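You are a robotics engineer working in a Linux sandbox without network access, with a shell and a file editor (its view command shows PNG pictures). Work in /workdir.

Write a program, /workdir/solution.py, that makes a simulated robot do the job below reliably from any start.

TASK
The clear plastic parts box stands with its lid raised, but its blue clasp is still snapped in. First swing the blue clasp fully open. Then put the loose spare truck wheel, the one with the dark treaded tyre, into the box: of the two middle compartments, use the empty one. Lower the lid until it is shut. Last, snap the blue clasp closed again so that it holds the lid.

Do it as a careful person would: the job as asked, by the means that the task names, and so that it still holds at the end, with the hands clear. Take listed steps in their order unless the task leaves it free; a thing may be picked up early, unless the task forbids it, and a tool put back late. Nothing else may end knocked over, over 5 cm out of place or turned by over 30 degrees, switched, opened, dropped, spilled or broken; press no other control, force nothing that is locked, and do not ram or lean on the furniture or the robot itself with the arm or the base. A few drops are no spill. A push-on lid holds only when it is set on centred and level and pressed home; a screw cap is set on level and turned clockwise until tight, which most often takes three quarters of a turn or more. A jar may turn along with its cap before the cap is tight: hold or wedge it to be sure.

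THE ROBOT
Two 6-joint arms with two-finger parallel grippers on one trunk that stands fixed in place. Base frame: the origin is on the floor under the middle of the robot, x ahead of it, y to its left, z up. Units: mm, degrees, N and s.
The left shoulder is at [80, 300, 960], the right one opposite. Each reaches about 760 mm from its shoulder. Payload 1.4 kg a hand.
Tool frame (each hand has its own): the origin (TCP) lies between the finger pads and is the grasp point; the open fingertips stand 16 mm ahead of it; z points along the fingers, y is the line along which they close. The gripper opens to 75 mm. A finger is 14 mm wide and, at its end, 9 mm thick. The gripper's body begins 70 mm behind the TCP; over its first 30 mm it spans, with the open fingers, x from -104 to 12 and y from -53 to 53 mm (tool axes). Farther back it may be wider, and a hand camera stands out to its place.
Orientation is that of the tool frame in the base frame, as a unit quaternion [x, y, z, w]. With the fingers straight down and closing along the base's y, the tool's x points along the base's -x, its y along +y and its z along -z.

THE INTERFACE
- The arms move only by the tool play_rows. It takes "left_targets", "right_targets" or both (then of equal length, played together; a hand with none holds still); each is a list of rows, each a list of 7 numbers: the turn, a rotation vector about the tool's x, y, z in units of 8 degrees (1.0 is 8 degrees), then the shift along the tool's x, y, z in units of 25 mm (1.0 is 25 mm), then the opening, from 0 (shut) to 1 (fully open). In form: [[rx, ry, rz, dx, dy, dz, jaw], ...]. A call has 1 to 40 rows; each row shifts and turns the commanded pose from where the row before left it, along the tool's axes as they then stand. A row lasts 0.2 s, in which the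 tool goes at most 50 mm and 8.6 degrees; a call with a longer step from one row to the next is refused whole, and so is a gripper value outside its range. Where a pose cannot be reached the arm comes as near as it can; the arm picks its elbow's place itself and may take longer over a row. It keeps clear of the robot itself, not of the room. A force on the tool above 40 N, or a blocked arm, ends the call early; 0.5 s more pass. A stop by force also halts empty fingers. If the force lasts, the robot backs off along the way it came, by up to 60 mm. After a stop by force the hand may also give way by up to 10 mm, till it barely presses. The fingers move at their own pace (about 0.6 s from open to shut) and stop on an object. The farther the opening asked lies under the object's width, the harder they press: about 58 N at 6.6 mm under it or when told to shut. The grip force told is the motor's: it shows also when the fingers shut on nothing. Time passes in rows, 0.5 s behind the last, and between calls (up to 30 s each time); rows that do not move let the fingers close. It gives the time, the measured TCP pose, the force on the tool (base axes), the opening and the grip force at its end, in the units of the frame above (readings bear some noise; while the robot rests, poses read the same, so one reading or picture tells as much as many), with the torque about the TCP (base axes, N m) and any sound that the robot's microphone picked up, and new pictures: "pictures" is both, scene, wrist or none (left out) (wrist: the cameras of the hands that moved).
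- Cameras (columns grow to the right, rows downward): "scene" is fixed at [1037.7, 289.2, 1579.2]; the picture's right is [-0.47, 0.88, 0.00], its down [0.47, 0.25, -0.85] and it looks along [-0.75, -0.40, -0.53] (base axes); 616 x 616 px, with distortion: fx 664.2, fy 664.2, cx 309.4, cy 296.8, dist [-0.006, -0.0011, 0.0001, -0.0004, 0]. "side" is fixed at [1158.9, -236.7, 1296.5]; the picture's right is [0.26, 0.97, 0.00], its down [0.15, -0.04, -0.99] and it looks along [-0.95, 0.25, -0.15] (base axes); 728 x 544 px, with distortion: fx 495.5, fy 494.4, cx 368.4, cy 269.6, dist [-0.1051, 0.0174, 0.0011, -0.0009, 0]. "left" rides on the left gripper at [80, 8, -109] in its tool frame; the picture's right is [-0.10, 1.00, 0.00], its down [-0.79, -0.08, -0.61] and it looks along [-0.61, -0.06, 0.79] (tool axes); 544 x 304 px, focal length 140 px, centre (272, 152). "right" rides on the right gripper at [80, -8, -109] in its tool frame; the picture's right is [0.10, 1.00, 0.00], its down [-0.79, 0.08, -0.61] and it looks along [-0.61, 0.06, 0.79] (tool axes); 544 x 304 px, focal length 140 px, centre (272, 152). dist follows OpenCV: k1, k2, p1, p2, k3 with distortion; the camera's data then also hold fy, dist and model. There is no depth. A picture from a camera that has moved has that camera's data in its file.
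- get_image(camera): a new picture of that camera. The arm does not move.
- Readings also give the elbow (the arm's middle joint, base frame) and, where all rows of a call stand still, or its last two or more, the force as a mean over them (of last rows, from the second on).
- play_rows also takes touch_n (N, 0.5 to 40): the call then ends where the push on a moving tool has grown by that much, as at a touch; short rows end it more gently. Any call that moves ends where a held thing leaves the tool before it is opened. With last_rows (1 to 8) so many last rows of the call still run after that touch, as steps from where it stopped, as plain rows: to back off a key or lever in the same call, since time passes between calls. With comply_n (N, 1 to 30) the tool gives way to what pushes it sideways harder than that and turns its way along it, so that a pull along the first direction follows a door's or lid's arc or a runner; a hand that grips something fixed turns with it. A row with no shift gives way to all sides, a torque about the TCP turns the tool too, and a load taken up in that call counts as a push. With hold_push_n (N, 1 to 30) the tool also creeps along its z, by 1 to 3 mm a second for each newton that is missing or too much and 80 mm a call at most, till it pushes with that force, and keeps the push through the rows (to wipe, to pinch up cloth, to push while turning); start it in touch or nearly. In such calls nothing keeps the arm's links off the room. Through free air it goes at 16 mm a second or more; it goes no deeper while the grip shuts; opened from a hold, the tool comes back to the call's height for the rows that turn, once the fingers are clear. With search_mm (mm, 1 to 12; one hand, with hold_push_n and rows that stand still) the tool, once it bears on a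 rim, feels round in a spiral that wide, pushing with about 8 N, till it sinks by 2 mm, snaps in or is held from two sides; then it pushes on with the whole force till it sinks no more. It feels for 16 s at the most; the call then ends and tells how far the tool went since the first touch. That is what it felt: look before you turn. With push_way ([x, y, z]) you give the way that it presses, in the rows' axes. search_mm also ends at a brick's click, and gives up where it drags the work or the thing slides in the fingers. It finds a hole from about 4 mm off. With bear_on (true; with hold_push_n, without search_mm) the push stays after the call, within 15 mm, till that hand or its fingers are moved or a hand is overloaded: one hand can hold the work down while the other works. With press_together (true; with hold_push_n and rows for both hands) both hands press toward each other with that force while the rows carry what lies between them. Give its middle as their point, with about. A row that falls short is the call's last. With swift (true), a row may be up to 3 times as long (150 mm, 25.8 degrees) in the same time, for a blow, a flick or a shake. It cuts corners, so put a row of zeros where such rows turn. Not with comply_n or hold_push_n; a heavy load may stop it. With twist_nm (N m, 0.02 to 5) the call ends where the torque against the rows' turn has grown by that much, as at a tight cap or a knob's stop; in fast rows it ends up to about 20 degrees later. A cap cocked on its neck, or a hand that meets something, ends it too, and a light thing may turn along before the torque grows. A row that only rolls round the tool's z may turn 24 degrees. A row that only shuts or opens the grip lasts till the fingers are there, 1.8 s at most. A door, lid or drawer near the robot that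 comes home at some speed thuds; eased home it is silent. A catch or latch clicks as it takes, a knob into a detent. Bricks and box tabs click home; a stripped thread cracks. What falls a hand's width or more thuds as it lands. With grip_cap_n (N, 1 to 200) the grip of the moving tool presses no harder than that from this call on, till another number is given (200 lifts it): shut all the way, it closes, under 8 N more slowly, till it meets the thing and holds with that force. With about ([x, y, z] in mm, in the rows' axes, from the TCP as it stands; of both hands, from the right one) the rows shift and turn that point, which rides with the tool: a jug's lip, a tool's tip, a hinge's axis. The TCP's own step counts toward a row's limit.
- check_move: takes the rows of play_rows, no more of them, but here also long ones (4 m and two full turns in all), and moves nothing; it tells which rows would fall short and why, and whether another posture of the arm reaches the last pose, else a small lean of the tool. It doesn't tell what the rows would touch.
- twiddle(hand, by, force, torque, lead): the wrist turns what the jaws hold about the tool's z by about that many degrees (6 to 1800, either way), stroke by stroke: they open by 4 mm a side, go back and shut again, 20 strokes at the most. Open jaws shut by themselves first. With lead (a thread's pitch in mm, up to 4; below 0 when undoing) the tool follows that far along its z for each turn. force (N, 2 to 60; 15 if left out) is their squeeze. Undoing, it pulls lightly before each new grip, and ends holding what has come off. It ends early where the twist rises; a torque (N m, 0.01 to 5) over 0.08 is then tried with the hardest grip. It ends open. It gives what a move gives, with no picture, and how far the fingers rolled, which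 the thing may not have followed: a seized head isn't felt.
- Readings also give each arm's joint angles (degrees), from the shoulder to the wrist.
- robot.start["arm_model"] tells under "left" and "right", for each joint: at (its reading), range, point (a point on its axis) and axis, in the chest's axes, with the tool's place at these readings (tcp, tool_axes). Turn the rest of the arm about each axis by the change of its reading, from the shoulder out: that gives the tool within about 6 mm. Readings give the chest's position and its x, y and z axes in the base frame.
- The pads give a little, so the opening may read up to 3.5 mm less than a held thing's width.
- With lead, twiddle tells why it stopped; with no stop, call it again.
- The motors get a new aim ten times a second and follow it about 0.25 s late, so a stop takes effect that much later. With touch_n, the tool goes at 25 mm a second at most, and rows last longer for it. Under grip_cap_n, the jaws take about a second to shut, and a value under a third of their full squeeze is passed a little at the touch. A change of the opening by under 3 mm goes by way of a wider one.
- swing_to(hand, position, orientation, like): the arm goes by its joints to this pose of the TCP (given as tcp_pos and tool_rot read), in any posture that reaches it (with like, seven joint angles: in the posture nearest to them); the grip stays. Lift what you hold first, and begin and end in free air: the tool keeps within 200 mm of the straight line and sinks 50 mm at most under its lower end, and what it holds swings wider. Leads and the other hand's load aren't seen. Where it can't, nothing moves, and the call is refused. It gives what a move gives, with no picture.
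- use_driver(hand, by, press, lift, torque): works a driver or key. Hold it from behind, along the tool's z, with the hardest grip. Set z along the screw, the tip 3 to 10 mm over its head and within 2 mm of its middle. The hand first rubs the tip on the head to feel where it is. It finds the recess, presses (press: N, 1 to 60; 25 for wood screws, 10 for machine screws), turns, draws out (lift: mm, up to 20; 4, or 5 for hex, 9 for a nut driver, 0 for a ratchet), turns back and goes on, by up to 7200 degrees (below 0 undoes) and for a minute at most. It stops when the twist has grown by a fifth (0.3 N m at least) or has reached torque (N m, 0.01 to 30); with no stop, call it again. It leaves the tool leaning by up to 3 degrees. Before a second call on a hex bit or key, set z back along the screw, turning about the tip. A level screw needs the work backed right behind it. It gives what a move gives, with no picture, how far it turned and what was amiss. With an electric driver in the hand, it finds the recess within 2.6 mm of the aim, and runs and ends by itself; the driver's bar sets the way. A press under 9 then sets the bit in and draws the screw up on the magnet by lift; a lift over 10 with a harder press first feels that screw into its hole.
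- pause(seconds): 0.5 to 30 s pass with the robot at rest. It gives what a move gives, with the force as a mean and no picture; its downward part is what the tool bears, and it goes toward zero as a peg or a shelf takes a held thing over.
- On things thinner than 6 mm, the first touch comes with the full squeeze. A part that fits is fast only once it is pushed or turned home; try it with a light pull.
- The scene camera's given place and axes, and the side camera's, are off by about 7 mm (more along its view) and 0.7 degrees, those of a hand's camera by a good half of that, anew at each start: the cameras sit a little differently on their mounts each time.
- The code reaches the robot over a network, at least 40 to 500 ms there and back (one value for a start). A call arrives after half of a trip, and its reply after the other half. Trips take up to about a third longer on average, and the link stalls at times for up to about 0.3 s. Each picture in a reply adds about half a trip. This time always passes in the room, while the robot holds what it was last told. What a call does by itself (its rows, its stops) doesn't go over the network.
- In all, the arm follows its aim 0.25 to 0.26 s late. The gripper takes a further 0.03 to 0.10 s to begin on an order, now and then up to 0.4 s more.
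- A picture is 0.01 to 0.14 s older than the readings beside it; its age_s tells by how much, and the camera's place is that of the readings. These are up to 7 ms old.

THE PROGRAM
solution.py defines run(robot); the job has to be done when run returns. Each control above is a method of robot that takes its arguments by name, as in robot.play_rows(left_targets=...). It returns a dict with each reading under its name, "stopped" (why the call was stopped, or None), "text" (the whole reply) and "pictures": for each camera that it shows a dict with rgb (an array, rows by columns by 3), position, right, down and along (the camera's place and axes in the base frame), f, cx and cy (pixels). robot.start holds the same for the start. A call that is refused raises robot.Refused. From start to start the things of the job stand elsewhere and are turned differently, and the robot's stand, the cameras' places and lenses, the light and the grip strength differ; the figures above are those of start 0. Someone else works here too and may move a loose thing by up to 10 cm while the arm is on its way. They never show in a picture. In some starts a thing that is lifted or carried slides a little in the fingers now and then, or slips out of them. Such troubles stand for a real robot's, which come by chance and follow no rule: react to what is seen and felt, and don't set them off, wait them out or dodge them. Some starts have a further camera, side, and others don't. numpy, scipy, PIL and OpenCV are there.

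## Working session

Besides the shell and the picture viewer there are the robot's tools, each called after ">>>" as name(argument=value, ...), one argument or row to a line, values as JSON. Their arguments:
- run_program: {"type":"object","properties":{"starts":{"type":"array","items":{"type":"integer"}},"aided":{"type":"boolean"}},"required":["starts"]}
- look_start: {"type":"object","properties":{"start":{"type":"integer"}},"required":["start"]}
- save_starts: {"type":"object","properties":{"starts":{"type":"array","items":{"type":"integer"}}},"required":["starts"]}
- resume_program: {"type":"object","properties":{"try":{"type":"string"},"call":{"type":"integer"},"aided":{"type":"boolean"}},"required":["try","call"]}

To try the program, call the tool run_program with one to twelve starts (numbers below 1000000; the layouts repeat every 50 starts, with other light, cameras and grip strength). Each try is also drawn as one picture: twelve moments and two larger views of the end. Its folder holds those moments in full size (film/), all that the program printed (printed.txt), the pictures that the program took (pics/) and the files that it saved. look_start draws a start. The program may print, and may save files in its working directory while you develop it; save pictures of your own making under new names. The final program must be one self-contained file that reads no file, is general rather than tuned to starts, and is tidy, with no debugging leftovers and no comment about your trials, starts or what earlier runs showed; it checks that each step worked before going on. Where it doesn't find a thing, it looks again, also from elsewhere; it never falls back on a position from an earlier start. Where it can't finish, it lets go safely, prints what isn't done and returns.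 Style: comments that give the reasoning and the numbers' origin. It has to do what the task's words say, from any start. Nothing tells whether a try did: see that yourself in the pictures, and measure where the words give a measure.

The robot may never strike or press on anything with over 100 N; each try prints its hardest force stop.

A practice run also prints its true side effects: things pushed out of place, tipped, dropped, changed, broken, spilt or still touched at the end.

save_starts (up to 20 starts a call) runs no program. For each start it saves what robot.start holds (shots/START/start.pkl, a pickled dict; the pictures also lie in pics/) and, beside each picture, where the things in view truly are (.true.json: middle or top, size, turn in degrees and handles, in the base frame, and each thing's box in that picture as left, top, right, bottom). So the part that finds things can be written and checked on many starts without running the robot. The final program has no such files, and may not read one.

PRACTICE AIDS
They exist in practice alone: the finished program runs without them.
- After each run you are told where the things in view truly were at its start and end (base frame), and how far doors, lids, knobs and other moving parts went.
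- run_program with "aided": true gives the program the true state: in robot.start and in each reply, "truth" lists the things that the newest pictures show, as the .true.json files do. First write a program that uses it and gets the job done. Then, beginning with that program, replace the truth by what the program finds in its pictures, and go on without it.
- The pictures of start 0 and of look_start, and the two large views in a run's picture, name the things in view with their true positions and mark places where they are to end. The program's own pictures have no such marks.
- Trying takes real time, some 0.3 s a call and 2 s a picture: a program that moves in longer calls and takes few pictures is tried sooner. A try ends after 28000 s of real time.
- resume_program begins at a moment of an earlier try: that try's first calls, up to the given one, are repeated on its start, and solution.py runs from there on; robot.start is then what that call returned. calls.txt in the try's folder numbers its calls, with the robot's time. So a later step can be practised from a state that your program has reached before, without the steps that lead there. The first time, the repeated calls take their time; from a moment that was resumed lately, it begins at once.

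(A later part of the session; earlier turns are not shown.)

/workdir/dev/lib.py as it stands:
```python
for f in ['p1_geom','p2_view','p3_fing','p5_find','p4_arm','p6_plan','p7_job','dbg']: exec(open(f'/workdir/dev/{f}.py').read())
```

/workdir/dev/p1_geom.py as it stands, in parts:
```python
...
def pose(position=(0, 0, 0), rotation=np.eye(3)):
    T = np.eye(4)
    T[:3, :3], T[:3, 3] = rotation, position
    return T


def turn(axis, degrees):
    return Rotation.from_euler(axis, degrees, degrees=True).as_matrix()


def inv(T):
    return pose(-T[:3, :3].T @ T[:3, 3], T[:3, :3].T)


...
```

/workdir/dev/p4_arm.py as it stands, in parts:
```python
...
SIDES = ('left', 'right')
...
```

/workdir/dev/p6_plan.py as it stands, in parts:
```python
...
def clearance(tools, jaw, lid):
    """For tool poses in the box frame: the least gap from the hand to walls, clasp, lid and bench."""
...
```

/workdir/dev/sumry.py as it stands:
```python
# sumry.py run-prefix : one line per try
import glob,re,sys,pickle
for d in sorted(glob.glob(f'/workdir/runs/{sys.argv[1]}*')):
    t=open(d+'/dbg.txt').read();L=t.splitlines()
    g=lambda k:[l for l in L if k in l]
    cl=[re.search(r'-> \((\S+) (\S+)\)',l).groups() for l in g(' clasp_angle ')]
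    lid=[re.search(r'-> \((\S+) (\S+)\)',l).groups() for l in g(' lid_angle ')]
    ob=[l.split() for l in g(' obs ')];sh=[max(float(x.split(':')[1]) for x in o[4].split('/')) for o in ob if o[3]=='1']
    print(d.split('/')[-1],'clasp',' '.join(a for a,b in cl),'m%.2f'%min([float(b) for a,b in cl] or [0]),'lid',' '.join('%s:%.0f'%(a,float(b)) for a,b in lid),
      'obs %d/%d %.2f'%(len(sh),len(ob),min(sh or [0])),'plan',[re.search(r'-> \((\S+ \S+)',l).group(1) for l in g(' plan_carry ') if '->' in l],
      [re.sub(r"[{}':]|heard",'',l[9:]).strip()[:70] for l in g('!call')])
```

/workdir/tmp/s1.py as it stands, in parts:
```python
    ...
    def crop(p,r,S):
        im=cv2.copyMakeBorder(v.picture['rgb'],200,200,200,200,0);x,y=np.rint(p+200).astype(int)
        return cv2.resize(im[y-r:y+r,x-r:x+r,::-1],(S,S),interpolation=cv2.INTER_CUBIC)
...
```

>>> run_program(
  starts=[5035,7036,9037,12038,20039,31040,44041,57042,68043,79044],
)

```text
start 5035: the program ran to its end; ended at 381 s after 178 calls; force stops 0; side effects: none; picture: runs/017_start5035/film.png
truly, at the start (base frame, mm): parts box clasp middle [407.0, -86.0, 891.0], turned to 0.0 degrees (shut 0.0, open 70.0); spare truck wheel middle [574.0, 68.0, 874.0], turned 70.0 degrees; middle right compartment top [492.0, -213.0, 863.0], turned -148.0 degrees; parts box lid middle [600.0, -301.0, 1042.0], turned to 85.0 degrees (shut 0.0, open 105.0); washer middle [439.0, -167.0, 865.0], turned -147.0 degrees; washer middle [441.0, -132.0, 865.0], turned -147.0 degrees; clear parts box middle [530.0, -189.0, 878.0], turned -148.0 degrees; ball bearing middle [562.0, -181.0, 867.0], turned -147.0 degrees; washer middle [444.0, -98.0, 865.0], turned -147.0 degrees; nut middle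 [508.0, -111.0, 868.0], turned -97.0 degrees; blue spare wheel hub middle [616.0, -271.0, 873.0], turned -127.0 degrees; ball bearing middle [576.0, -148.0, 867.0], turned -147.0 degrees; grey spare wheel hub middle [621.0, -221.0, 873.0], turned -147.0 degrees; nut middle [518.0, -85.0, 868.0], turned -122.0 degrees; nut middle [529.0, -60.0, 868.0], turned -147.0 degrees; sponge middle [745.0, -300.0, 876.0]
truly, at the end (base frame, mm): parts box clasp middle [407.0, -86.0, 891.0], turned to 0.0 degrees (shut 0.0, open 70.0); spare truck wheel middle [500.0, -216.0, 878.0], turned 20.0 degrees; middle right compartment top [492.0, -213.0, 863.0], turned -148.0 degrees; parts box lid middle [529.0, -187.0, 898.0], turned to -0.0 degrees (shut 0.0, open 105.0); washer middle [439.0, -167.0, 865.0], turned -146.0 degrees; washer middle [441.0, -133.0, 865.0], turned -146.0 degrees; clear parts box middle [530.0, -189.0, 878.0], turned -148.0 degrees; blue spare wheel hub middle [616.0, -270.0, 873.0], turned -126.0 degrees; washer middle [444.0, -98.0, 865.0], turned -146.0 degrees; ball bearing middle [562.0, -181.0, 867.0], turned -146.0 degrees; nut middle [508.0, -111.0, 868.0], turned -96.0 degrees; grey spare wheel hub middle [621.0, -221.0, 873.0], turned -146.0 degrees; ball bearing middle [576.0, -148.0, 867.0], turned -146.0 degrees
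truly, parts that move: parts box clasp turns from 0 (shut) to 70 (open) degrees: 0 at the start, 0 to 70 on the way, 0 at the end; parts box lid turns from 0 (shut) to 105 (open) degrees: 85 at the start, -0 to 86.9 on the way, -0 at the end
Done.

start 7036: the program ran to its end; ended at 386 s after 177 calls; force stops 0; side effects: none; picture: runs/017_start7036/film.png
truly, at the start (base frame, mm): parts box clasp middle [457.0, -66.0, 891.0], turned to 0.0 degrees (shut 0.0, open 70.0); spare truck wheel middle [524.0, 177.0, 874.0], turned -153.0 degrees; middle right compartment top [542.0, -193.0, 863.0], turned -148.0 degrees; parts box lid middle [650.0, -281.0, 1042.0], turned to 85.0 degrees (shut 0.0, open 105.0); washer middle [489.0, -147.0, 865.0], turned -147.0 degrees; washer middle [491.0, -112.0, 865.0], turned -147.0 degrees; clear parts box middle [580.0, -169.0, 878.0], turned -148.0 degrees; washer middle [494.0, -78.0, 865.0], turned -147.0 degrees; ball bearing middle [612.0, -161.0, 867.0], turned -147.0 degrees; nut middle [558.0, -91.0, 868.0], turned -97.0 degrees; blue spare wheel hub middle [666.0, -251.0, 873.0], turned -127.0 degrees; ball bearing middle [626.0, -128.0, 867.0], turned -147.0 degrees; nut middle [568.0, -65.0, 868.0], turned -122.0 degrees; grey spare wheel hub middle [671.0, -201.0, 873.0], turned -147.0 degrees; nut middle [579.0, -40.0, 868.0], turned -147.0 degrees; sponge middle [795.0, -300.0, 876.0]
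truly, at the end (base frame, mm): parts box clasp middle [459.0, -66.0, 891.0], turned to 0.0 degrees (shut 0.0, open 70.0); spare truck wheel middle [547.0, -199.0, 878.0], turned 170.0 degrees; middle right compartment top [544.0, -193.0, 863.0], turned -148.0 degrees; parts box lid middle [580.0, -168.0, 898.0], turned to -0.0 degrees (shut 0.0, open 105.0); washer middle [491.0, -147.0, 865.0], turned -147.0 degrees; washer middle [493.0, -113.0, 865.0], turned -147.0 degrees; clear parts box middle [582.0, -170.0, 878.0], turned -148.0 degrees
truly, parts that move: parts box clasp turns from 0 (shut) to 70 (open) degrees: 0 at the start, 0 to 70 on the way, 0 at the end; parts box lid turns from 0 (shut) to 105 (open) degrees: 85 at the start, -0 to 85 on the way, -0 at the end
Done.

start 9037: the program ran to its end; ended at 301 s after 148 calls; force stops 0; side effects: none; picture: runs/017_start9037/film.png
truly, at the start (base frame, mm): parts box clasp middle [407.0, 15.0, 891.0], turned to 0.0 degrees (shut 0.0, open 70.0); spare truck wheel middle [513.0, 294.0, 874.0], turned 94.0 degrees; middle right compartment top [492.0, -112.0, 863.0], turned -148.0 degrees; parts box lid middle [600.0, -200.0, 1042.0], turned to 85.0 degrees (shut 0.0, open 105.0); washer middle [439.0, -66.0, 865.0], turned -147.0 degrees; clear parts box middle [530.0, -88.0, 878.0], turned -148.0 degrees; blue spare wheel hub middle [616.0, -170.0, 873.0], turned -127.0 degrees; washer middle [441.0, -31.0, 865.0], turned -147.0 degrees; ball bearing middle [562.0, -80.0, 867.0], turned -147.0 degrees; grey spare wheel hub middle [621.0, -120.0, 873.0], turned -147.0 degrees; nut middle [529.0, 41.0, 868.0], turned -147.0 degrees; washer middle [444.0, 3.0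, 865.0], turned -147.0 degrees; ball bearing middle [576.0, -47.0, 867.0], turned -147.0 degrees; nut middle [508.0, -10.0, 868.0], turned -97.0 degrees; nut middle [518.0, 16.0, 868.0], turned -122.0 degrees; sponge middle [745.0, -250.0, 876.0]
truly, at the end (base frame, mm): parts box clasp middle [408.0, 17.0, 891.0], turned to 0.0 degrees (shut 0.0, open 70.0); spare truck wheel middle [498.0, -113.0, 878.0], turned 66.0 degrees; middle right compartment top [492.0, -110.0, 863.0], turned -148.0 degrees; parts box lid middle [529.0, -85.0, 898.0], turned to -0.0 degrees (shut 0.0, open 105.0); washer middle [439.0, -64.0, 865.0], turned -147.0 degrees; blue spare wheel hub middle [617.0, -168.0, 873.0], turned -127.0 degrees; clear parts box middle [531.0, -86.0, 878.0], turned -148.0 degrees
truly, parts that move: parts box clasp turns from 0 (shut) to 70 (open) degrees: 0 at the start, 0 to 70 on the way, 0 at the end; parts box lid turns from 0 (shut) to 105 (open) degrees: 85 at the start, -0 to 85 on the way, -0 at the end
Done.

start 12038: the program ran to its end; ended at 305 s after 149 calls; force stops 0; side effects: none; picture: runs/017_start12038/film.png
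truly, at the start (base frame, mm): parts box clasp middle [407.0, 19.0, 891.0], turned to 0.0 degrees (shut 0.0, open 70.0); spare truck wheel middle [582.0, 259.0, 874.0], turned -157.0 degrees; middle right compartment top [492.0, -108.0, 863.0], turned -148.0 degrees; parts box lid middle [600.0, -196.0, 1042.0], turned to 85.0 degrees (shut 0.0, open 105.0); washer middle [439.0, -62.0, 865.0], turned -147.0 degrees; clear parts box middle [530.0, -84.0, 878.0], turned -148.0 degrees; blue spare wheel hub middle [616.0, -166.0, 873.0], turned -127.0 degrees; washer middle [441.0, -27.0, 865.0], turned -147.0 degrees; ball bearing middle [562.0, -76.0, 867.0], turned -147.0 degrees; grey spare wheel hub middle [621.0, -116.0, 873.0], turned -147.0 degrees; nut middle [529.0, 45.0, 868.0], turned -147.0 degrees; washer middle [444.0, 7.0, 865.0], turned -147.0 degrees; nut middle [518.0, 20.0, 868.0], turned -122.0 degrees; ball bearing middle [576.0, -43.0, 867.0], turned -147.0 degrees; nut middle [508.0, -6.0, 868.0], turned -97.0 degrees; sponge middle [745.0, -250.0, 876.0]
truly, at the end (base frame, mm): parts box clasp middle [407.0, 18.0, 891.0], turned to 0.0 degrees (shut 0.0, open 70.0); spare truck wheel middle [503.0, -115.0, 878.0], turned -169.0 degrees; middle right compartment top [493.0, -109.0, 863.0], turned -148.0 degrees; parts box lid middle [529.0, -83.0, 898.0], turned to -0.0 degrees (shut 0.0, open 105.0); washer middle [440.0, -62.0, 865.0], turned -146.0 degrees; blue spare wheel hub middle [617.0, -166.0, 873.0], turned -126.0 degrees; clear parts box middle [531.0, -85.0, 878.0], turned -148.0 degrees
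truly, parts that move: parts box clasp turns from 0 (shut) to 70 (open) degrees: 0 at the start, 0 to 70 on the way, 0 at the end; parts box lid turns from 0 (shut) to 105 (open) degrees: 85 at the start, -0 to 85 on the way, -0 at the end
Done.

start 20039: the program ran to its end; ended at 339 s after 142 calls; force stops 0; side effects: none; picture: runs/017_start20039/film.png
truly, at the start (base frame, mm): parts box clasp middle [407.0, 45.0, 891.0], turned to 0.0 degrees (shut 0.0, open 70.0); spare truck wheel middle [521.0, 301.0, 874.0], turned -152.0 degrees; middle right compartment top [492.0, -82.0, 863.0], turned -148.0 degrees; parts box lid middle [600.0, -170.0, 1042.0], turned to 85.0 degrees (shut 0.0, open 105.0); nut middle [529.0, 71.0, 868.0], turned -147.0 degrees; washer middle [444.0, 33.0, 865.0], turned -147.0 degrees; washer middle [439.0, -36.0, 865.0], turned -147.0 degrees; blue spare wheel hub middle [616.0, -140.0, 873.0], turned -127.0 degrees; clear parts box middle [530.0, -58.0, 878.0], turned -148.0 degrees; nut middle [518.0, 46.0, 868.0], turned -122.0 degrees; nut middle [508.0, 20.0, 868.0], turned -97.0 degrees; ball bearing middle [562.0, -50.0, 867.0], turned -147.0 degrees; washer middle [441.0, -1.0, 865.0], turned -147.0 degrees; grey spare wheel hub middle [621.0, -90.0, 873.0], turned -147.0 degrees; ball bearing middle [576.0, -17.0, 867.0], turned -147.0 degrees; sponge middle [745.0, -300.0, 876.0]
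truly, at the end (base frame, mm): parts box clasp middle [407.0, 42.0, 891.0], turned to 0.0 degrees (shut 0.0, open 70.0); spare truck wheel middle [483.0, -85.0, 878.0], turned -173.0 degrees; middle right compartment top [493.0, -84.0, 863.0], turned -147.0 degrees; parts box lid middle [530.0, -58.0, 898.0], turned to -0.0 degrees (shut 0.0, open 105.0)
truly, parts that move: parts box clasp turns from 0 (shut) to 70 (open) degrees: 0 at the start, 0 to 70 on the way, 0 at the end; parts box lid turns from 0 (shut) to 105 (open) degrees: 85 at the start, -0 to 85 on the way, -0 at the end
Done.

start 31040: the program ran to its end; ended at 339 s after 175 calls; force stops 0; side effects: none; picture: runs/017_start31040/film.png
truly, at the start (base frame, mm): parts box clasp middle [457.0, -80.0, 891.0], turned to 0.0 degrees (shut 0.0, open 70.0); spare truck wheel middle [515.0, 189.0, 874.0], turned 27.0 degrees; middle right compartment top [542.0, -207.0, 863.0], turned -148.0 degrees; parts box lid middle [650.0, -295.0, 1042.0], turned to 85.0 degrees (shut 0.0, open 105.0); washer middle [489.0, -161.0, 865.0], turned -147.0 degrees; washer middle [491.0, -126.0, 865.0], turned -147.0 degrees; clear parts box middle [580.0, -183.0, 878.0], turned -148.0 degrees; washer middle [494.0, -92.0, 865.0], turned -147.0 degrees; ball bearing middle [612.0, -175.0, 867.0], turned -147.0 degrees; nut middle [558.0, -105.0, 868.0], turned -97.0 degrees; blue spare wheel hub middle [666.0, -265.0, 873.0], turned -127.0 degrees; ball bearing middle [626.0, -142.0, 867.0], turned -147.0 degrees; nut middle [568.0, -79.0, 868.0], turned -122.0 degrees; grey spare wheel hub middle [671.0, -215.0, 873.0], turned -147.0 degrees; nut middle [579.0, -54.0, 868.0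], turned -147.0 degrees; sponge middle [795.0, -300.0, 876.0]
truly, at the end (base frame, mm): parts box clasp middle [456.0, -82.0, 891.0], turned to 0.0 degrees (shut 0.0, open 70.0); spare truck wheel middle [545.0, -213.0, 878.0], turned -12.0 degrees; middle right compartment top [542.0, -208.0, 863.0], turned -148.0 degrees; parts box lid middle [579.0, -182.0, 898.0], turned to -0.0 degrees (shut 0.0, open 105.0); washer middle [489.0, -162.0, 865.0], turned -146.0 degrees; washer middle [491.0, -128.0, 865.0], turned -146.0 degrees; clear parts box middle [580.0, -184.0, 878.0], turned -148.0 degrees; washer middle [492.0, -94.0, 865.0], turned -146.0 degrees
truly, parts that move: parts box clasp turns from 0 (shut) to 70 (open) degrees: 0 at the start, 0 to 70 on the way, 0 at the end; parts box lid turns from 0 (shut) to 105 (open) degrees: 85 at the start, -0 to 85 on the way, -0 at the end
Done.

start 44041: the program ran to its end; ended at 343 s after 151 calls; force stops 0; side effects: none; picture: runs/017_start44041/film.png
truly, at the start (base frame, mm): parts box clasp middle [407.0, 90.0, 891.0], turned to 0.0 degrees (shut 0.0, open 70.0); spare truck wheel middle [647.0, 213.0, 874.0], turned -125.0 degrees; middle right compartment top [492.0, -37.0, 863.0], turned -148.0 degrees; parts box lid middle [600.0, -125.0, 1042.0], turned to 85.0 degrees (shut 0.0, open 105.0); nut middle [529.0, 116.0, 868.0], turned -147.0 degrees; washer middle [444.0, 78.0, 865.0], turned -147.0 degrees; nut middle [518.0, 91.0, 868.0], turned -122.0 degrees; nut middle [508.0, 65.0, 868.0], turned -97.0 degrees; washer middle [441.0, 44.0, 865.0], turned -147.0 degrees; washer middle [439.0, 9.0, 865.0], turned -147.0 degrees; blue spare wheel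 hub middle [616.0, -95.0, 873.0], turned -127.0 degrees; clear parts box middle [530.0, -13.0, 878.0], turned -148.0 degrees; ball bearing middle [576.0, 28.0, 867.0], turned -147.0 degrees; ball bearing middle [562.0, -5.0, 867.0], turned -147.0 degrees; grey spare wheel hub middle [621.0, -45.0, 873.0], turned -147.0 degrees; white USB test lamp middle [747.0, 218.0, 864.0], turned 105.0 degrees
truly, at the end (base frame, mm): parts box clasp middle [412.0, 90.0, 891.0], turned to 0.0 degrees (shut 0.0, open 70.0); spare truck wheel middle [502.0, -42.0, 878.0], turned -125.0 degrees; middle right compartment top [495.0, -38.0, 863.0], turned -149.0 degrees; parts box lid middle [532.0, -13.0, 898.0], turned to -0.0 degrees (shut 0.0, open 105.0); washer middle [448.0, 78.0, 865.0], turned -147.0 degrees; nut middle [533.0, 115.0, 868.0], turned -147.0 degrees; nut middle [523.0, 89.0, 868.0], turned -122.0 degrees; washer middle [445.0, 43.0, 865.0], turned -147.0 degrees
truly, parts that move: parts box clasp turns from 0 (shut) to 70 (open) degrees: 0 at the start, 0 to 70 on the way, 0 at the end; parts box lid turns from 0 (shut) to 105 (open) degrees: 85 at the start, -0 to 85 on the way, -0 at the end
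Done.

start 57042: the program ran to its end; ended at 320 s after 147 calls; force stops 0; side effects: none; picture: runs/017_start57042/film.png
truly, at the start (base frame, mm): parts box clasp middle [457.0, 158.0, 891.0], turned to 0.0 degrees (shut 0.0, open 70.0); spare truck wheel middle [617.0, 388.0, 874.0], turned 92.0 degrees; middle right compartment top [542.0, 31.0, 863.0], turned -148.0 degrees; parts box lid middle [650.0, -57.0, 1042.0], turned to 85.0 degrees (shut 0.0, open 105.0); washer middle [494.0, 146.0, 865.0], turned -147.0 degrees; washer middle [491.0, 112.0, 865.0], turned -147.0 degrees; nut middle [579.0, 184.0, 868.0], turned -147.0 degrees; nut middle [568.0, 159.0, 868.0], turned -122.0 degrees; nut middle [558.0, 133.0, 868.0], turned -97.0 degrees; washer middle [489.0, 77.0, 865.0], turned -147.0 degrees; clear parts box middle [580.0, 55.0, 878.0], turned -148.0 degrees; ball bearing middle [626.0, 96.0, 867.0], turned -147.0 degrees; ball bearing middle [612.0, 63.0, 867.0], turned -147.0 degrees; blue spare wheel hub middle [666.0, -27.0, 873.0], turned -127.0 degrees; grey spare wheel hub middle [671.0, 23.0, 873.0], turned -147.0 degrees; white USB test lamp middle [797.0, 286.0, 864.0], turned 105.0 degrees
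truly, at the end (base frame, mm): parts box clasp middle [463.0, 159.0, 891.0], turned to 0.0 degrees (shut 0.0, open 70.0); spare truck wheel middle [555.0, 27.0, 878.0], turned 83.0 degrees; middle right compartment top [547.0, 31.0, 863.0], turned -149.0 degrees; parts box lid middle [583.0, 56.0, 898.0], turned to -0.0 degrees (shut 0.0, open 105.0); washer middle [498.0, 146.0, 865.0], turned -147.0 degrees; washer middle [496.0, 112.0, 865.0], turned -147.0 degrees; nut middle [583.0, 183.0, 868.0], turned -147.0 degrees; nut middle [573.0, 158.0, 868.0], turned -122.0 degrees; nut middle [563.0, 133.0, 868.0], turned -97.0 degrees; washer middle [494.0, 77.0, 865.0], turned -147.0 degrees
truly, parts that move: parts box clasp turns from 0 (shut) to 70 (open) degrees: 0 at the start, 0 to 70 on the way, 0 at the end; parts box lid turns from 0 (shut) to 105 (open) degrees: 85 at the start, -0 to 85 on the way, -0 at the end
Done.

start 68043: the program ran to its end; ended at 311 s after 151 calls; force stops 0; side effects: none; picture: runs/017_start68043/film.png
truly, at the start (base frame, mm): parts box clasp middle [407.0, 10.0, 891.0], turned to 0.0 degrees (shut 0.0, open 70.0); spare truck wheel middle [550.0, 187.0, 874.0], turned 66.0 degrees; middle right compartment top [492.0, -117.0, 863.0], turned -148.0 degrees; parts box lid middle [600.0, -205.0, 1042.0], turned to 85.0 degrees (shut 0.0, open 105.0); washer middle [439.0, -71.0, 865.0], turned -147.0 degrees; clear parts box middle [530.0, -93.0, 878.0], turned -148.0 degrees; blue spare wheel hub middle [616.0, -175.0, 873.0], turned -127.0 degrees; washer middle [441.0, -36.0, 865.0], turned -147.0 degrees; ball bearing middle [562.0, -85.0, 867.0], turned -147.0 degrees; grey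 spare wheel hub middle [621.0, -125.0, 873.0], turned -147.0 degrees; nut middle [529.0, 36.0, 868.0], turned -147.0 degrees; washer middle [444.0, -2.0, 865.0], turned -147.0 degrees; ball bearing middle [576.0, -52.0, 867.0], turned -147.0 degrees; nut middle [508.0, -15.0, 868.0], turned -97.0 degrees; nut middle [518.0, 11.0, 868.0], turned -122.0 degrees; sponge middle [745.0, -300.0, 876.0]
truly, at the end (base frame, mm): parts box clasp middle [409.0, 6.0, 891.0], turned to 0.0 degrees (shut 0.0, open 70.0); spare truck wheel middle [500.0, -124.0, 878.0], turned 52.0 degrees; middle right compartment top [494.0, -120.0, 863.0], turned -148.0 degrees; parts box lid middle [531.0, -94.0, 898.0], turned to -0.0 degrees (shut 0.0, open 105.0); washer middle [442.0, -74.0, 865.0], turned -146.0 degrees; clear parts box middle [533.0, -96.0, 878.0], turned -148.0 degrees; blue spare wheel hub middle [619.0, -177.0, 873.0], turned -126.0 degrees
truly, parts that move: parts box clasp turns from 0 (shut) to 70 (open) degrees: 0 at the start, 0 to 70 on the way, 0 at the end; parts box lid turns from 0 (shut) to 105 (open) degrees: 85 at the start, -0 to 85 on the way, -0 at the end
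Done.

start 79044: the program ran to its end; ended at 287 s after 140 calls; force stops 0; side effects: none; picture: runs/017_start79044/film.png
truly, at the start (base frame, mm): parts box clasp middle [407.0, 174.0, 891.0], turned to 0.0 degrees (shut 0.0, open 70.0); spare truck wheel middle [487.0, 323.0, 874.0], turned -153.0 degrees; middle right compartment top [492.0, 47.0, 863.0], turned -148.0 degrees; parts box lid middle [600.0, -41.0, 1042.0], turned to 85.0 degrees (shut 0.0, open 105.0); washer middle [444.0, 162.0, 865.0], turned -147.0 degrees; nut middle [529.0, 200.0, 868.0], turned -147.0 degrees; nut middle [518.0, 175.0, 868.0], turned -122.0 degrees; washer middle [441.0, 128.0, 865.0], turned -147.0 degrees; nut middle [508.0, 149.0, 868.0], turned -97.0 degrees; washer middle [439.0, 93.0, 865.0], turned -147.0 degrees; ball bearing middle [576.0, 112.0, 867.0], turned -147.0 degrees; clear parts box middle [530.0, 71.0, 878.0], turned -148.0 degrees; ball bearing middle [562.0, 79.0, 867.0], turned -147.0 degrees; grey spare wheel hub middle [621.0, 39.0, 873.0], turned -147.0 degrees; sponge middle [745.0, -300.0, 876.0]; white USB test lamp middle [747.0, 302.0, 864.0], turned 105.0 degrees
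truly, at the end (base frame, mm): parts box clasp middle [406.0, 179.0, 891.0], turned to 0.0 degrees (shut 0.0, open 70.0); spare truck wheel middle [498.0, 51.0, 878.0], turned -156.0 degrees; middle right compartment top [490.0, 51.0, 863.0], turned -149.0 degrees; parts box lid middle [527.0, 76.0, 898.0], turned to -0.0 degrees (shut 0.0, open 105.0); washer middle [443.0, 166.0, 865.0], turned -147.0 degrees; nut middle [528.0, 203.0, 868.0], turned -147.0 degrees; washer middle [440.0, 132.0, 865.0], turned -147.0 degrees; nut middle [518.0, 178.0, 868.0], turned -122.0 degrees; nut middle [507.0, 153.0, 868.0], turned -97.0 degrees; washer middle [438.0, 98.0, 865.0], turned -147.0 degrees
truly, parts that move: parts box clasp turns from 0 (shut) to 70 (open) degrees: 0 at the start, 0 to 70 on the way, 0 at the end; parts box lid turns from 0 (shut) to 105 (open) degrees: 85 at the start, -0 to 85 on the way, -0 at the end
Done.
```

```bash
cd /workdir; cp solution.py dev/good_017.py; python3 dev/sumry.py 017 2>&1 | cut -c1-250; for s in 5035 20039 44041; do echo == $s; grep -v '^  File\|^    \|Traceback' runs/017_start$s/dbg.txt | sed -n '/find_wheel/,/lower_lid/p' | grep -v search_wheel| cut -c1-120; done
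```

```text
017_start12038 clasp 0 36 68 68 66 38 0 m0.91 lid 85:233 85:260 86:89 28:32 17.5:15 17:14 17.5:16 obs 19/19 0.60 plan ['L 45', 'L 45'] ['96  thud', '141  click']
017_start20039 clasp 0 36 68 66 64 46 0 m0.85 lid 85:300 85:317 85.5:72 28:30 18:17 14.5:19 15:20 obs 19/19 0.56 plan ['L 40', 'L 40'] ['92  thud', '134  click']
017_start31040 clasp 0 30 60 70 70 44 0 m0.87 lid 85:330 85:357 85:91 25:27 15.5:44 14.5:33 15:35 obs 24/24 0.45 plan ['L 35', 'L 35', 'R 40', 'R 45'] ['123  thud', '167  click']
017_start44041 clasp 0 34 68 68 66 44 0 m0.91 lid 85:285 85:299 85.5:120 26.5:30 18:37 17.5:33 17.5:37 obs 20/20 0.57 plan ['L 40', 'L 40'] ['99  thud', '143  click']
017_start5035 clasp 0 32 64 70 70 38 0 m0.93 lid 87:267 87:285 87:121 26.5:36 17:46 16:39 17:50 obs 26/26 0.56 plan ['L 35', 'L 35', 'L 40', 'R 35', 'R 30'] ['130  thud', '171  click']
017_start57042 clasp 0 36 68 68 66 38 0 m0.91 lid 85:231 85:241 84.5:110 27.5:38 17:24 16.5:18 17:24 obs 20/20 0.58 plan ['L 35', 'L 35'] ['101  thud', '139  click']
017_start68043 clasp 0 38 66 66 66 44 0 m0.90 lid 85:195 85:207 86:135 26.5:30 17:35 16:19 16:24 obs 20/20 0.54 plan ['L 45', 'L 45'] ['101  thud', '144  click']
017_start7036 clasp 0 30 60 70 70 44 0 m0.90 lid 85:178 85:214 85.5:85 26.5:27 16:36 15.5:26 16:42 obs 25/25 0.55 plan ['L 35', 'L 35', 'L 30', 'R 40', 'R 45'] ['169  click']
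017_start79044 clasp 0 36 66 68 66 44 0 m0.90 lid 85:363 85:383 86.5:66 26.5:23 17.5:26 16.5:40 17:23 obs 19/19 0.60 plan ['L 25', 'L 25'] ['91  thud', '132  click']
017_start9037 clasp 0 32 68 68 66 40 0 m0.93 lid 85:297 85:303 85.5:95 29:30 17:22 16.5:18 17:20 obs 21/21 0.54 plan ['L 45', 'L 45', 'L 45'] ['101  thud', '141  click']
== 5035
49 find_wheel () -> [ 194.2 -159.    13.5] 
49 plan_carry ([ 194.2 -159.    13.5]) -> (L 35 -147 -153 [200.  -85.   15.5]) 
51 obs l 1 516:0.70/515:0.70/515:0.70 n0.9 d [ 1.4 -0.7  1.6] at [191.  29. 114.] 
51 plan_carry ([ 194.2 -159.    13.5]) -> (L 35 -147 -154 [200.  -85.   15.5]) 
53 obs l 1 957:0.79/958:0.79 n0.9 d [-0.5  1.5  0.8] at [ 198. -152.   97.] 
53 fit_wheel d [ 0.5  0.5  1.8 -0.5  0. ] 1.00
53 wheel_near (L . [ 194.2 -159.    13.5]) -> [ 195.7 -175.5   15.3] 
53 plan_carry ([ 195.7 -175.5   15.3]) -> (L 40 -146 -154 [200.  -85.   15.5]) 
55 obs l 1 847:0.74/839:0.73 n0.9 d [-0.3 -0.2 -0.9] at [ 200. -170.   84.] 
55 fit_wheel d [-0.5 -0.1  0.8  0.3  0.2] 0.98
55 wheel_near (L . [ 195.7 -175.5   15.3]) -> [ 195.1 -175.6   14.3] 
57 obs l 1 815:0.74/814:0.74 n0.8 d [ 0.3 -0.   0.7] at [ 199. -171.   64.] 
57 fit_wheel d [-0.3 -0.3  0.5  0.5 -0.2] 0.98
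57 wheel_near (L . [ 195.1 -175.6   14.3]) -> [ 194.9 -175.9   14. ] 
63 grip (L 0 35 6) -> None w 60.0
66 obs l 1 577:0.69/577:0.69 n1.0 d [ 0.6 -1.3 -0.2] at [209. -83.  78.] 
66 fit_wheel d [0.2 0.4 1.8 1.  3. ] 0.71
75 grip (L 67) -> None w 66.7
77 carry (L [ 194.9 -175.9   14. ] -146 40 -154 [200.  -85.   15.5]) -> None 
78 obs l 1 596:0.68/596:0.68 n0.5 d [ 0.5  0.  -0.1] at [209. -80.  81.] 
78 fit_wheel d [-0.1 -0.7  1.   0.3  0.2] 0.98
78 wheel_near (L . [200.  -85.   15.5]) -> [199.9 -83.7  14.5] 
78 plan_carry ([199.9 -83.7  14.5]) -> (R 35 -85.6 -126 [-5.  39.4 24. ]) 
81 obs r 1 533:0.59/534:0.60/534:0.60 n2.0 d [ 0.9 -8.2  8. ] at [  1. 184. 180.] 
81 plan_carry ([199.9 -83.7  14.5]) -> (R 30 -85.4 -126 [-5.  39.4 21. ]) 
83 obs r 1 597:0.92/597:0.92 n0.9 d [-3.8 -1.1 -2.6] at [195. -81.  93.] 
83 fit_wheel d [ 0.1 -1.1  0.7 -1.  -0.4] 1.00
83 wheel_near (R . [199.9 -83.7  14.5]) -> [198.  -82.8  14.2] 
85 obs r 1 609:0.85/609:0.85 n0.8 d [-0.2  1.8 -0.3] at [196. -75.  54.] 
85 fit_wheel d [-0.7 -1.6  0.7  0.  -0.3] 1.00
85 wheel_near (R . [198.  -82.8  14.2]) -> [198.3 -82.4  14.2] 
93 grip (R 0 35 6) -> None w 59.5
96 obs r 1 1071:0.77/1071:0.77/1071:0.77 n1.4 d [ 4.2 -3.3  0.6] at [ 4. 41. 81.] 
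96 fit_wheel d [ 2.7 -0.4 -5.9  0.1  4.1] 0.77
106 grip (R 67) -> None w 66.7
108 carry (R [198.3 -82.4  14.2] -85.4 30 -126 [-5.  39.4 21. ]) -> None 
109 obs r 1 1218:0.82/1218:0.82 n0.4 d [-0.9  0.2  0.1] at [-2. 44. 82.] 
109 fit_wheel d [-0.3  1.4  1.4 -2.7  0.3] 0.71
109 wheel_near (R . [-5.  39.4 21. ]) -> [-6.3 40.8 18.4] 
109 stow_wheel () -> None 
111 obs r 1 542:0.61/540:0.61/540:0.61 n0.6 d [ 0.1 -1.6  1.8] at [ -1. 186. 173.] 
111 lid_angle (((. .) (. .) (. .) (. .))) -> (87 285) 
113 lid_angle (((. .)) 77 97) -> (87 121) 
116 grip (R 28) -> None w 28.0
118 obs r 1 642:0.87/642:0.87 n0.6 d [-0.6  0.1 -1. ] at [ 43.  76. 207.] 
120 obs r 1 659:0.81/656:0.80 n0.4 d [-0.4  0.9  0.1] at [102.  79. 104.] 
125 obs r 1 730:0.84/730:0.84 n0.4 d [-0.7  0.7  0.1] at [111.  82.  68.] 
   !call 130 {'heard': 'thud'}
135 obs r 1 736:0.62/731:0.62/735:0.62 n0.9 d [-0.5 -2.2 -3.7] at [ 71. 124. 106.] 
135 lid_angle (((. .))) -> (26.5 36.5) 
135 lower_lid () -> None 
== 20039
44 find_wheel () -> [ 309.3 -179.    13.5] 
44 plan_carry ([ 309.3 -179.    13.5]) -> (L 40 -122 -134 [-7.5 39.4 30. ]) 
46 obs l 1 529:0.69/529:0.69/529:0.69 n0.5 d [0.9 0.2 0.8] at [189.  30. 116.] 
46 plan_carry ([ 309.3 -179.    13.5]) -> (L 40 -123 -134 [-7.5 39.4 30. ]) 
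48 obs l 1 587:0.76/587:0.76 n1.4 d [-4.6 -0.9  1.4] at [ 308. -171.   94.] 
48 fit_wheel d [-1.2  0.1  0.9  0.2 -0.1] 0.85
48 wheel_near (L . [ 309.3 -179.    13.5]) -> [ 311.1 -185.9   14.4] 
50 obs l 1 339:0.55/340:0.56 n1.5 d [-0.2  0.1 -0.9] at [ 312. -180.   66.] 
50 fit_wheel d [-3.  -2.7 -0.5  0.3 -0.1] 0.90
50 wheel_near (L . [ 311.1 -185.9   14.4]) -> [ 310.1 -186.6   13. ] 
56 grip (L 0 35 6) -> None w 59.8
59 obs l 1 995:0.86/995:0.86/995:0.86 n1.1 d [ 0.6 -1.9 -3.9] at [-1. 43. 84.] 
59 fit_wheel d [ 1.6  0.4 -0.3 -0.   2.6] 0.77
67 grip (L 67) -> None w 66.7
69 carry (L [ 310.1 -186.6   13. ] -123 40 -134 [-7.5 39.4 30. ]) -> None 
70 obs l 1 1056:0.79/1056:0.79 n0.5 d [-0.4  1.1 -0.2] at [-4. 46. 91.] 
70 fit_wheel d [-1.4 -0.8  0.8  0.1 -1.7] 0.58
70 wheel_near (L . [-7.5 39.4 30. ]) -> [ 4.1 53.6 17.8] 
70 stow_wheel () -> None 
73 obs r 1 481:0.59/482:0.60/482:0.60 n1.7 d [-0.8  6.1 -1.9] at [ -1. 198. 169.] 
73 lid_angle (((. .) (. .) (. .) (. .))) -> (85 317) 
75 lid_angle (((. .)) 75 95) -> (85.5 72.4) 
78 grip (R 28) -> None w 28.2
80 obs r 1 640:0.89/640:0.89 n0.7 d [ 3.   0.3 -0.7] at [ 49.  77. 209.] 
82 obs r 1 709:0.85/710:0.85 n0.8 d [0.5 0.2 0.9] at [102.  78. 105.] 
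85 obs r 1 716:0.82/716:0.82 n0.4 d [0.  0.2 0.7] at [110.  81.  70.] 
   !call 92 {'heard': 'thud'}
97 obs r 1 701:0.63/702:0.63/702:0.63 n0.9 d [-0.2 -1.5 -3.9] at [ 70. 125. 107.] 
97 lid_angle (((. .))) -> (28 30) 
97 lower_lid () -> None 
== 44041
46 find_wheel () -> [ 138.8 -209.4   13.5] 
46 plan_carry ([ 138.8 -209.4   13.5]) -> (L 40 -130 -129 [-5.  39.4 27. ]) 
48 obs l 1 563:0.72/563:0.72/563:0.72 n0.4 d [1.1 0.2 0.5] at [189.  30. 113.] 
48 plan_carry ([ 138.8 -209.4   13.5]) -> (L 40 -130 -129 [-5.  39.4 27. ]) 
50 obs l 1 471:0.71/471:0.69 n1.4 d [-1.3  1.1  4.3] at [ 140. -201.   97.] 
50 fit_wheel d [ 3.9  5.2  5.4  0.4 -0.6] 0.96
50 wheel_near (L . [ 138.8 -209.4   13.5]) -> [ 139.7 -217.2   18.9] 
52 obs l 1 454:0.81/469:0.84 n1.0 d [ 1.  -0.8 -0.3] at [ 143. -211.   72.] 
52 fit_wheel d [ 4.8  5.5  4.7  0.2 -1.1] 0.92
52 wheel_near (L . [ 139.7 -217.2   18.9]) -> [ 140.5 -217.7   18.2] 
59 grip (L 0 35 6) -> None w 59.6
62 obs l 1 1032:0.87/1032:0.87/1032:0.87 n2.5 d [-1.8  0.4 -6.1] at [-1. 44. 78.] 
62 fit_wheel d [1.9 0.6 0.5 2.1 3.3] 0.65
70 grip (L 67) -> None w 67.0
72 carry (L [ 140.5 -217.7   18.2] -130 40 -129 [-5.  39.4 27. ]) -> None 
73 obs l 1 1121:0.82/1121:0.82 n0.6 d [ 0.4  1.1 -0.5] at [-2. 46. 81.] 
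73 fit_wheel d [0.8 2.  1.3 0.3 0.5] 0.79
73 wheel_near (L . [-5.  39.4 27. ]) -> [-6.2 41.4 18.3] 
73 stow_wheel () -> None 
76 obs r 1 495:0.57/495:0.57/495:0.57 n0.8 d [ 4.  -4.7 -1. ] at [  3. 188. 166.] 
76 lid_angle (((. .) (. .) (. .) (. .))) -> (85 299) 
78 lid_angle (((. .)) 75 95) -> (85.5 120) 
81 grip (R 28) -> None w 28.5
83 obs r 1 544:0.75/544:0.75 n0.6 d [ 1.1  1.  -3. ] at [ 46.  77. 210.] 
85 obs r 1 613:0.76/613:0.76 n0.6 d [ 0.9 -1.1  0.4] at [101.  79. 106.] 
90 obs r 1 664:0.76/664:0.76 n1.0 d [ 0.7  1.8 -0.3] at [111.  81.  68.] 
   !call 99 {'heard': 'thud'}
104 obs r 1 683:0.59/681:0.59/684:0.59 n1.0 d [-2.2 -1.4 -4.7] at [ 68. 127. 106.] 
104 lid_angle (((. .))) -> (26.5 30.4) 
104 lower_lid () -> None 
```

View /workdir/runs/017_start44041/film.png

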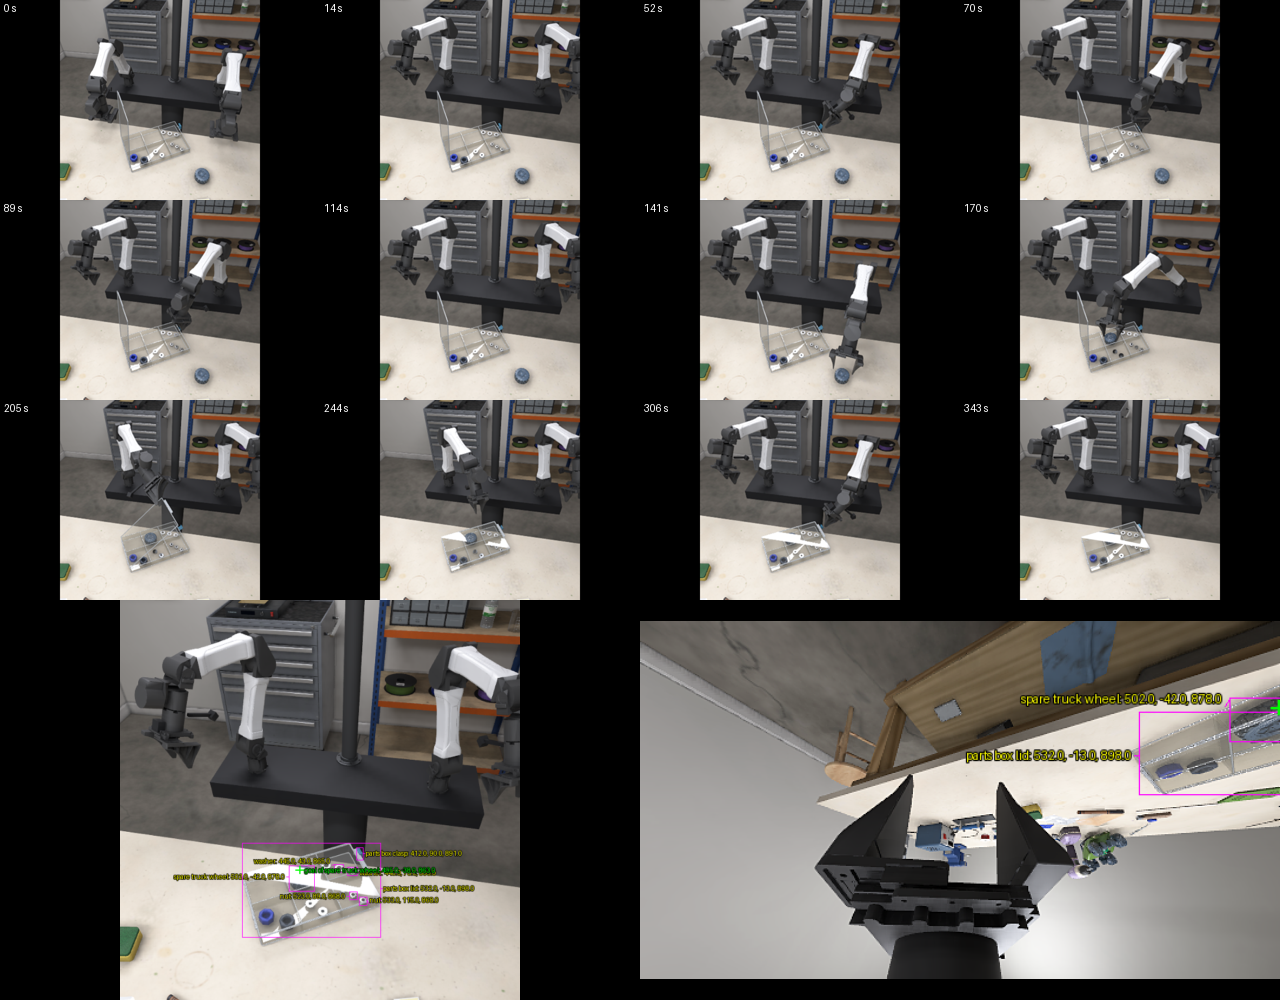

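```bash
cd /workdir && python3 - <<'E'
import pickle,glob
exec(open('/workdir/dev/lib.py').read())
np.set_printoptions(precision=1,suppress=True,linewidth=200)
for d in ('017_start5035','015_start116'):
  L=pickle.load(open(f'runs/{d}/log.pkl','rb'))
  for r in L[:6]:
    print(r['n'],r['call'],[k for k in r.get('args',{})],r.get('right_tcp_pos'),r.get('right_contact_force'))
import json
out=[]
for i in range(50):
    st=pickle.load(open(f'shots/{i}/start.pkl','rb'))
    t=json.load(open(glob.glob(f'shots/{i}/pics/*scene.true.json')[0]));t=t if isinstance(t,list) else t.get('things',t)
    b=[x for x in t if x['name']=='clear parts box'][0]
    B=pose([*b['centre'][:2],860],turn('z',b['yaw']-90))
    g=[]
    for s in SIDES:
        T=pose(st[s+'_tcp_pos'],Rotation.from_quat(st[s+'_tool_rot']).as_matrix())
        g.append(clearance([inv(B)@T],75,85)[0])
    out.append((round(g[1]),round(g[0]),i,st['right_tcp_pos'],st['left_tcp_pos']))
for o in sorted(out)[:8]: print(o)
print(sorted(out,key=lambda o:o[1])[:3])
E
```

```text
0 start [] [397.7, -297.9, 884.8] [0.1, 0.7, 1.3]
1 play_rows ['left_targets'] [397.7, -297.7, 884.8] [-0.3, 0.9, 0.7]
2 play_rows ['left_targets'] [397.7, -297.7, 884.8] [0.6, 1.0, 0.0]
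3 play_rows ['right_targets'] [395.2, -297.6, 938.3] [-4.1, -0.5, -3.9]
4 play_rows ['right_targets'] [280.0, -429.9, 1029.5] [2.4, -0.1, 2.5]
5 get_image ['camera'] None None
0 start [] [398.3, -302.9, 884.6] [0.1, 0.7, 0.0]
1 play_rows ['left_targets'] [398.3, -303.1, 884.6] [-0.3, -0.3, -0.2]
2 play_rows ['left_targets'] [398.3, -303.1, 884.7] [0.2, 0.5, 0.0]
3 play_rows ['right_targets'] [395.8, -303.9, 940.9] [-3.1, 0.3, -3.1]
4 play_rows ['right_targets'] [280.5, -429.2, 1029.5] [3.9, 0.1, 2.7]
5 get_image ['camera'] None None
(8, 13, 46, [398.9, -299.4, 885.8], [397.1, 299.4, 886.5])
(10, 11, 12, [396.8, -302.8, 884.3], [397.9, 300.4, 885.2])
(10, 11, 24, [304.7, -300.2, 884.1], [398.0, 299.7, 884.4])
(10, 11, 28, [305.1, -298.9, 884.1], [397.7, 300.2, 885.1])
(10, 11, 31, [395.1, -302.1, 884.1], [396.9, 300.3, 884.8])
(10, 11, 34, [396.8, -300.1, 884.3], [397.9, 303.5, 885.1])
(10, 11, 42, [393.5, -303.3, 884.3], [397.8, 303.5, 885.1])
(10, 12, 14, [396.2, -298.5, 884.2], [397.5, 301.9, 885.2])
[(11, 11, 8, [397.8, -301.3, 884.5], [395.3, 303.5, 885.1]), (10, 11, 12, [396.8, -302.8, 884.3], [397.9, 300.4, 885.2]), (11, 11, 15, [397.6, -302.9, 885.1], [399.4, 304.1, 885.4])]
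```

```bash
cd /workdir && ls runs/017_start5035/film runs/017_start5035/pics | head -24; python3 - <<'E'
from PIL import Image
import glob
d='/workdir/runs/017_start5035/'
import pickle
L=pickle.load(open(d+'log.pkl','rb'))
ims=[Image.fromarray(L[0]['pictures']['scene']['rgb']).crop((0,200,400,600)),Image.fromarray(L[5]['pictures']['scene']['rgb']).crop((0,200,400,600)),Image.fromarray(L[0]['pictures']['side']['rgb']).crop((130,140,530,540))]
W=Image.new('RGB',(1200,400))
for i,m in enumerate(ims): W.paste(m,(400*i,0))
W.save('/workdir/tmp/a.png')
E
```

```text
runs/017_start5035/film:
00_0s.png
01_29s.png
02_56s.png
03_73s.png
04_94s.png
05_123s.png
06_151s.png
07_188s.png
08_225s.png
09_267s.png
10_335s.png
11_381s.png

runs/017_start5035/pics:
000_left.json
000_left.png
000_right.json
000_right.png
000_scene.json
000_scene.png
000_side.json
000_side.png
006_scene.json
```

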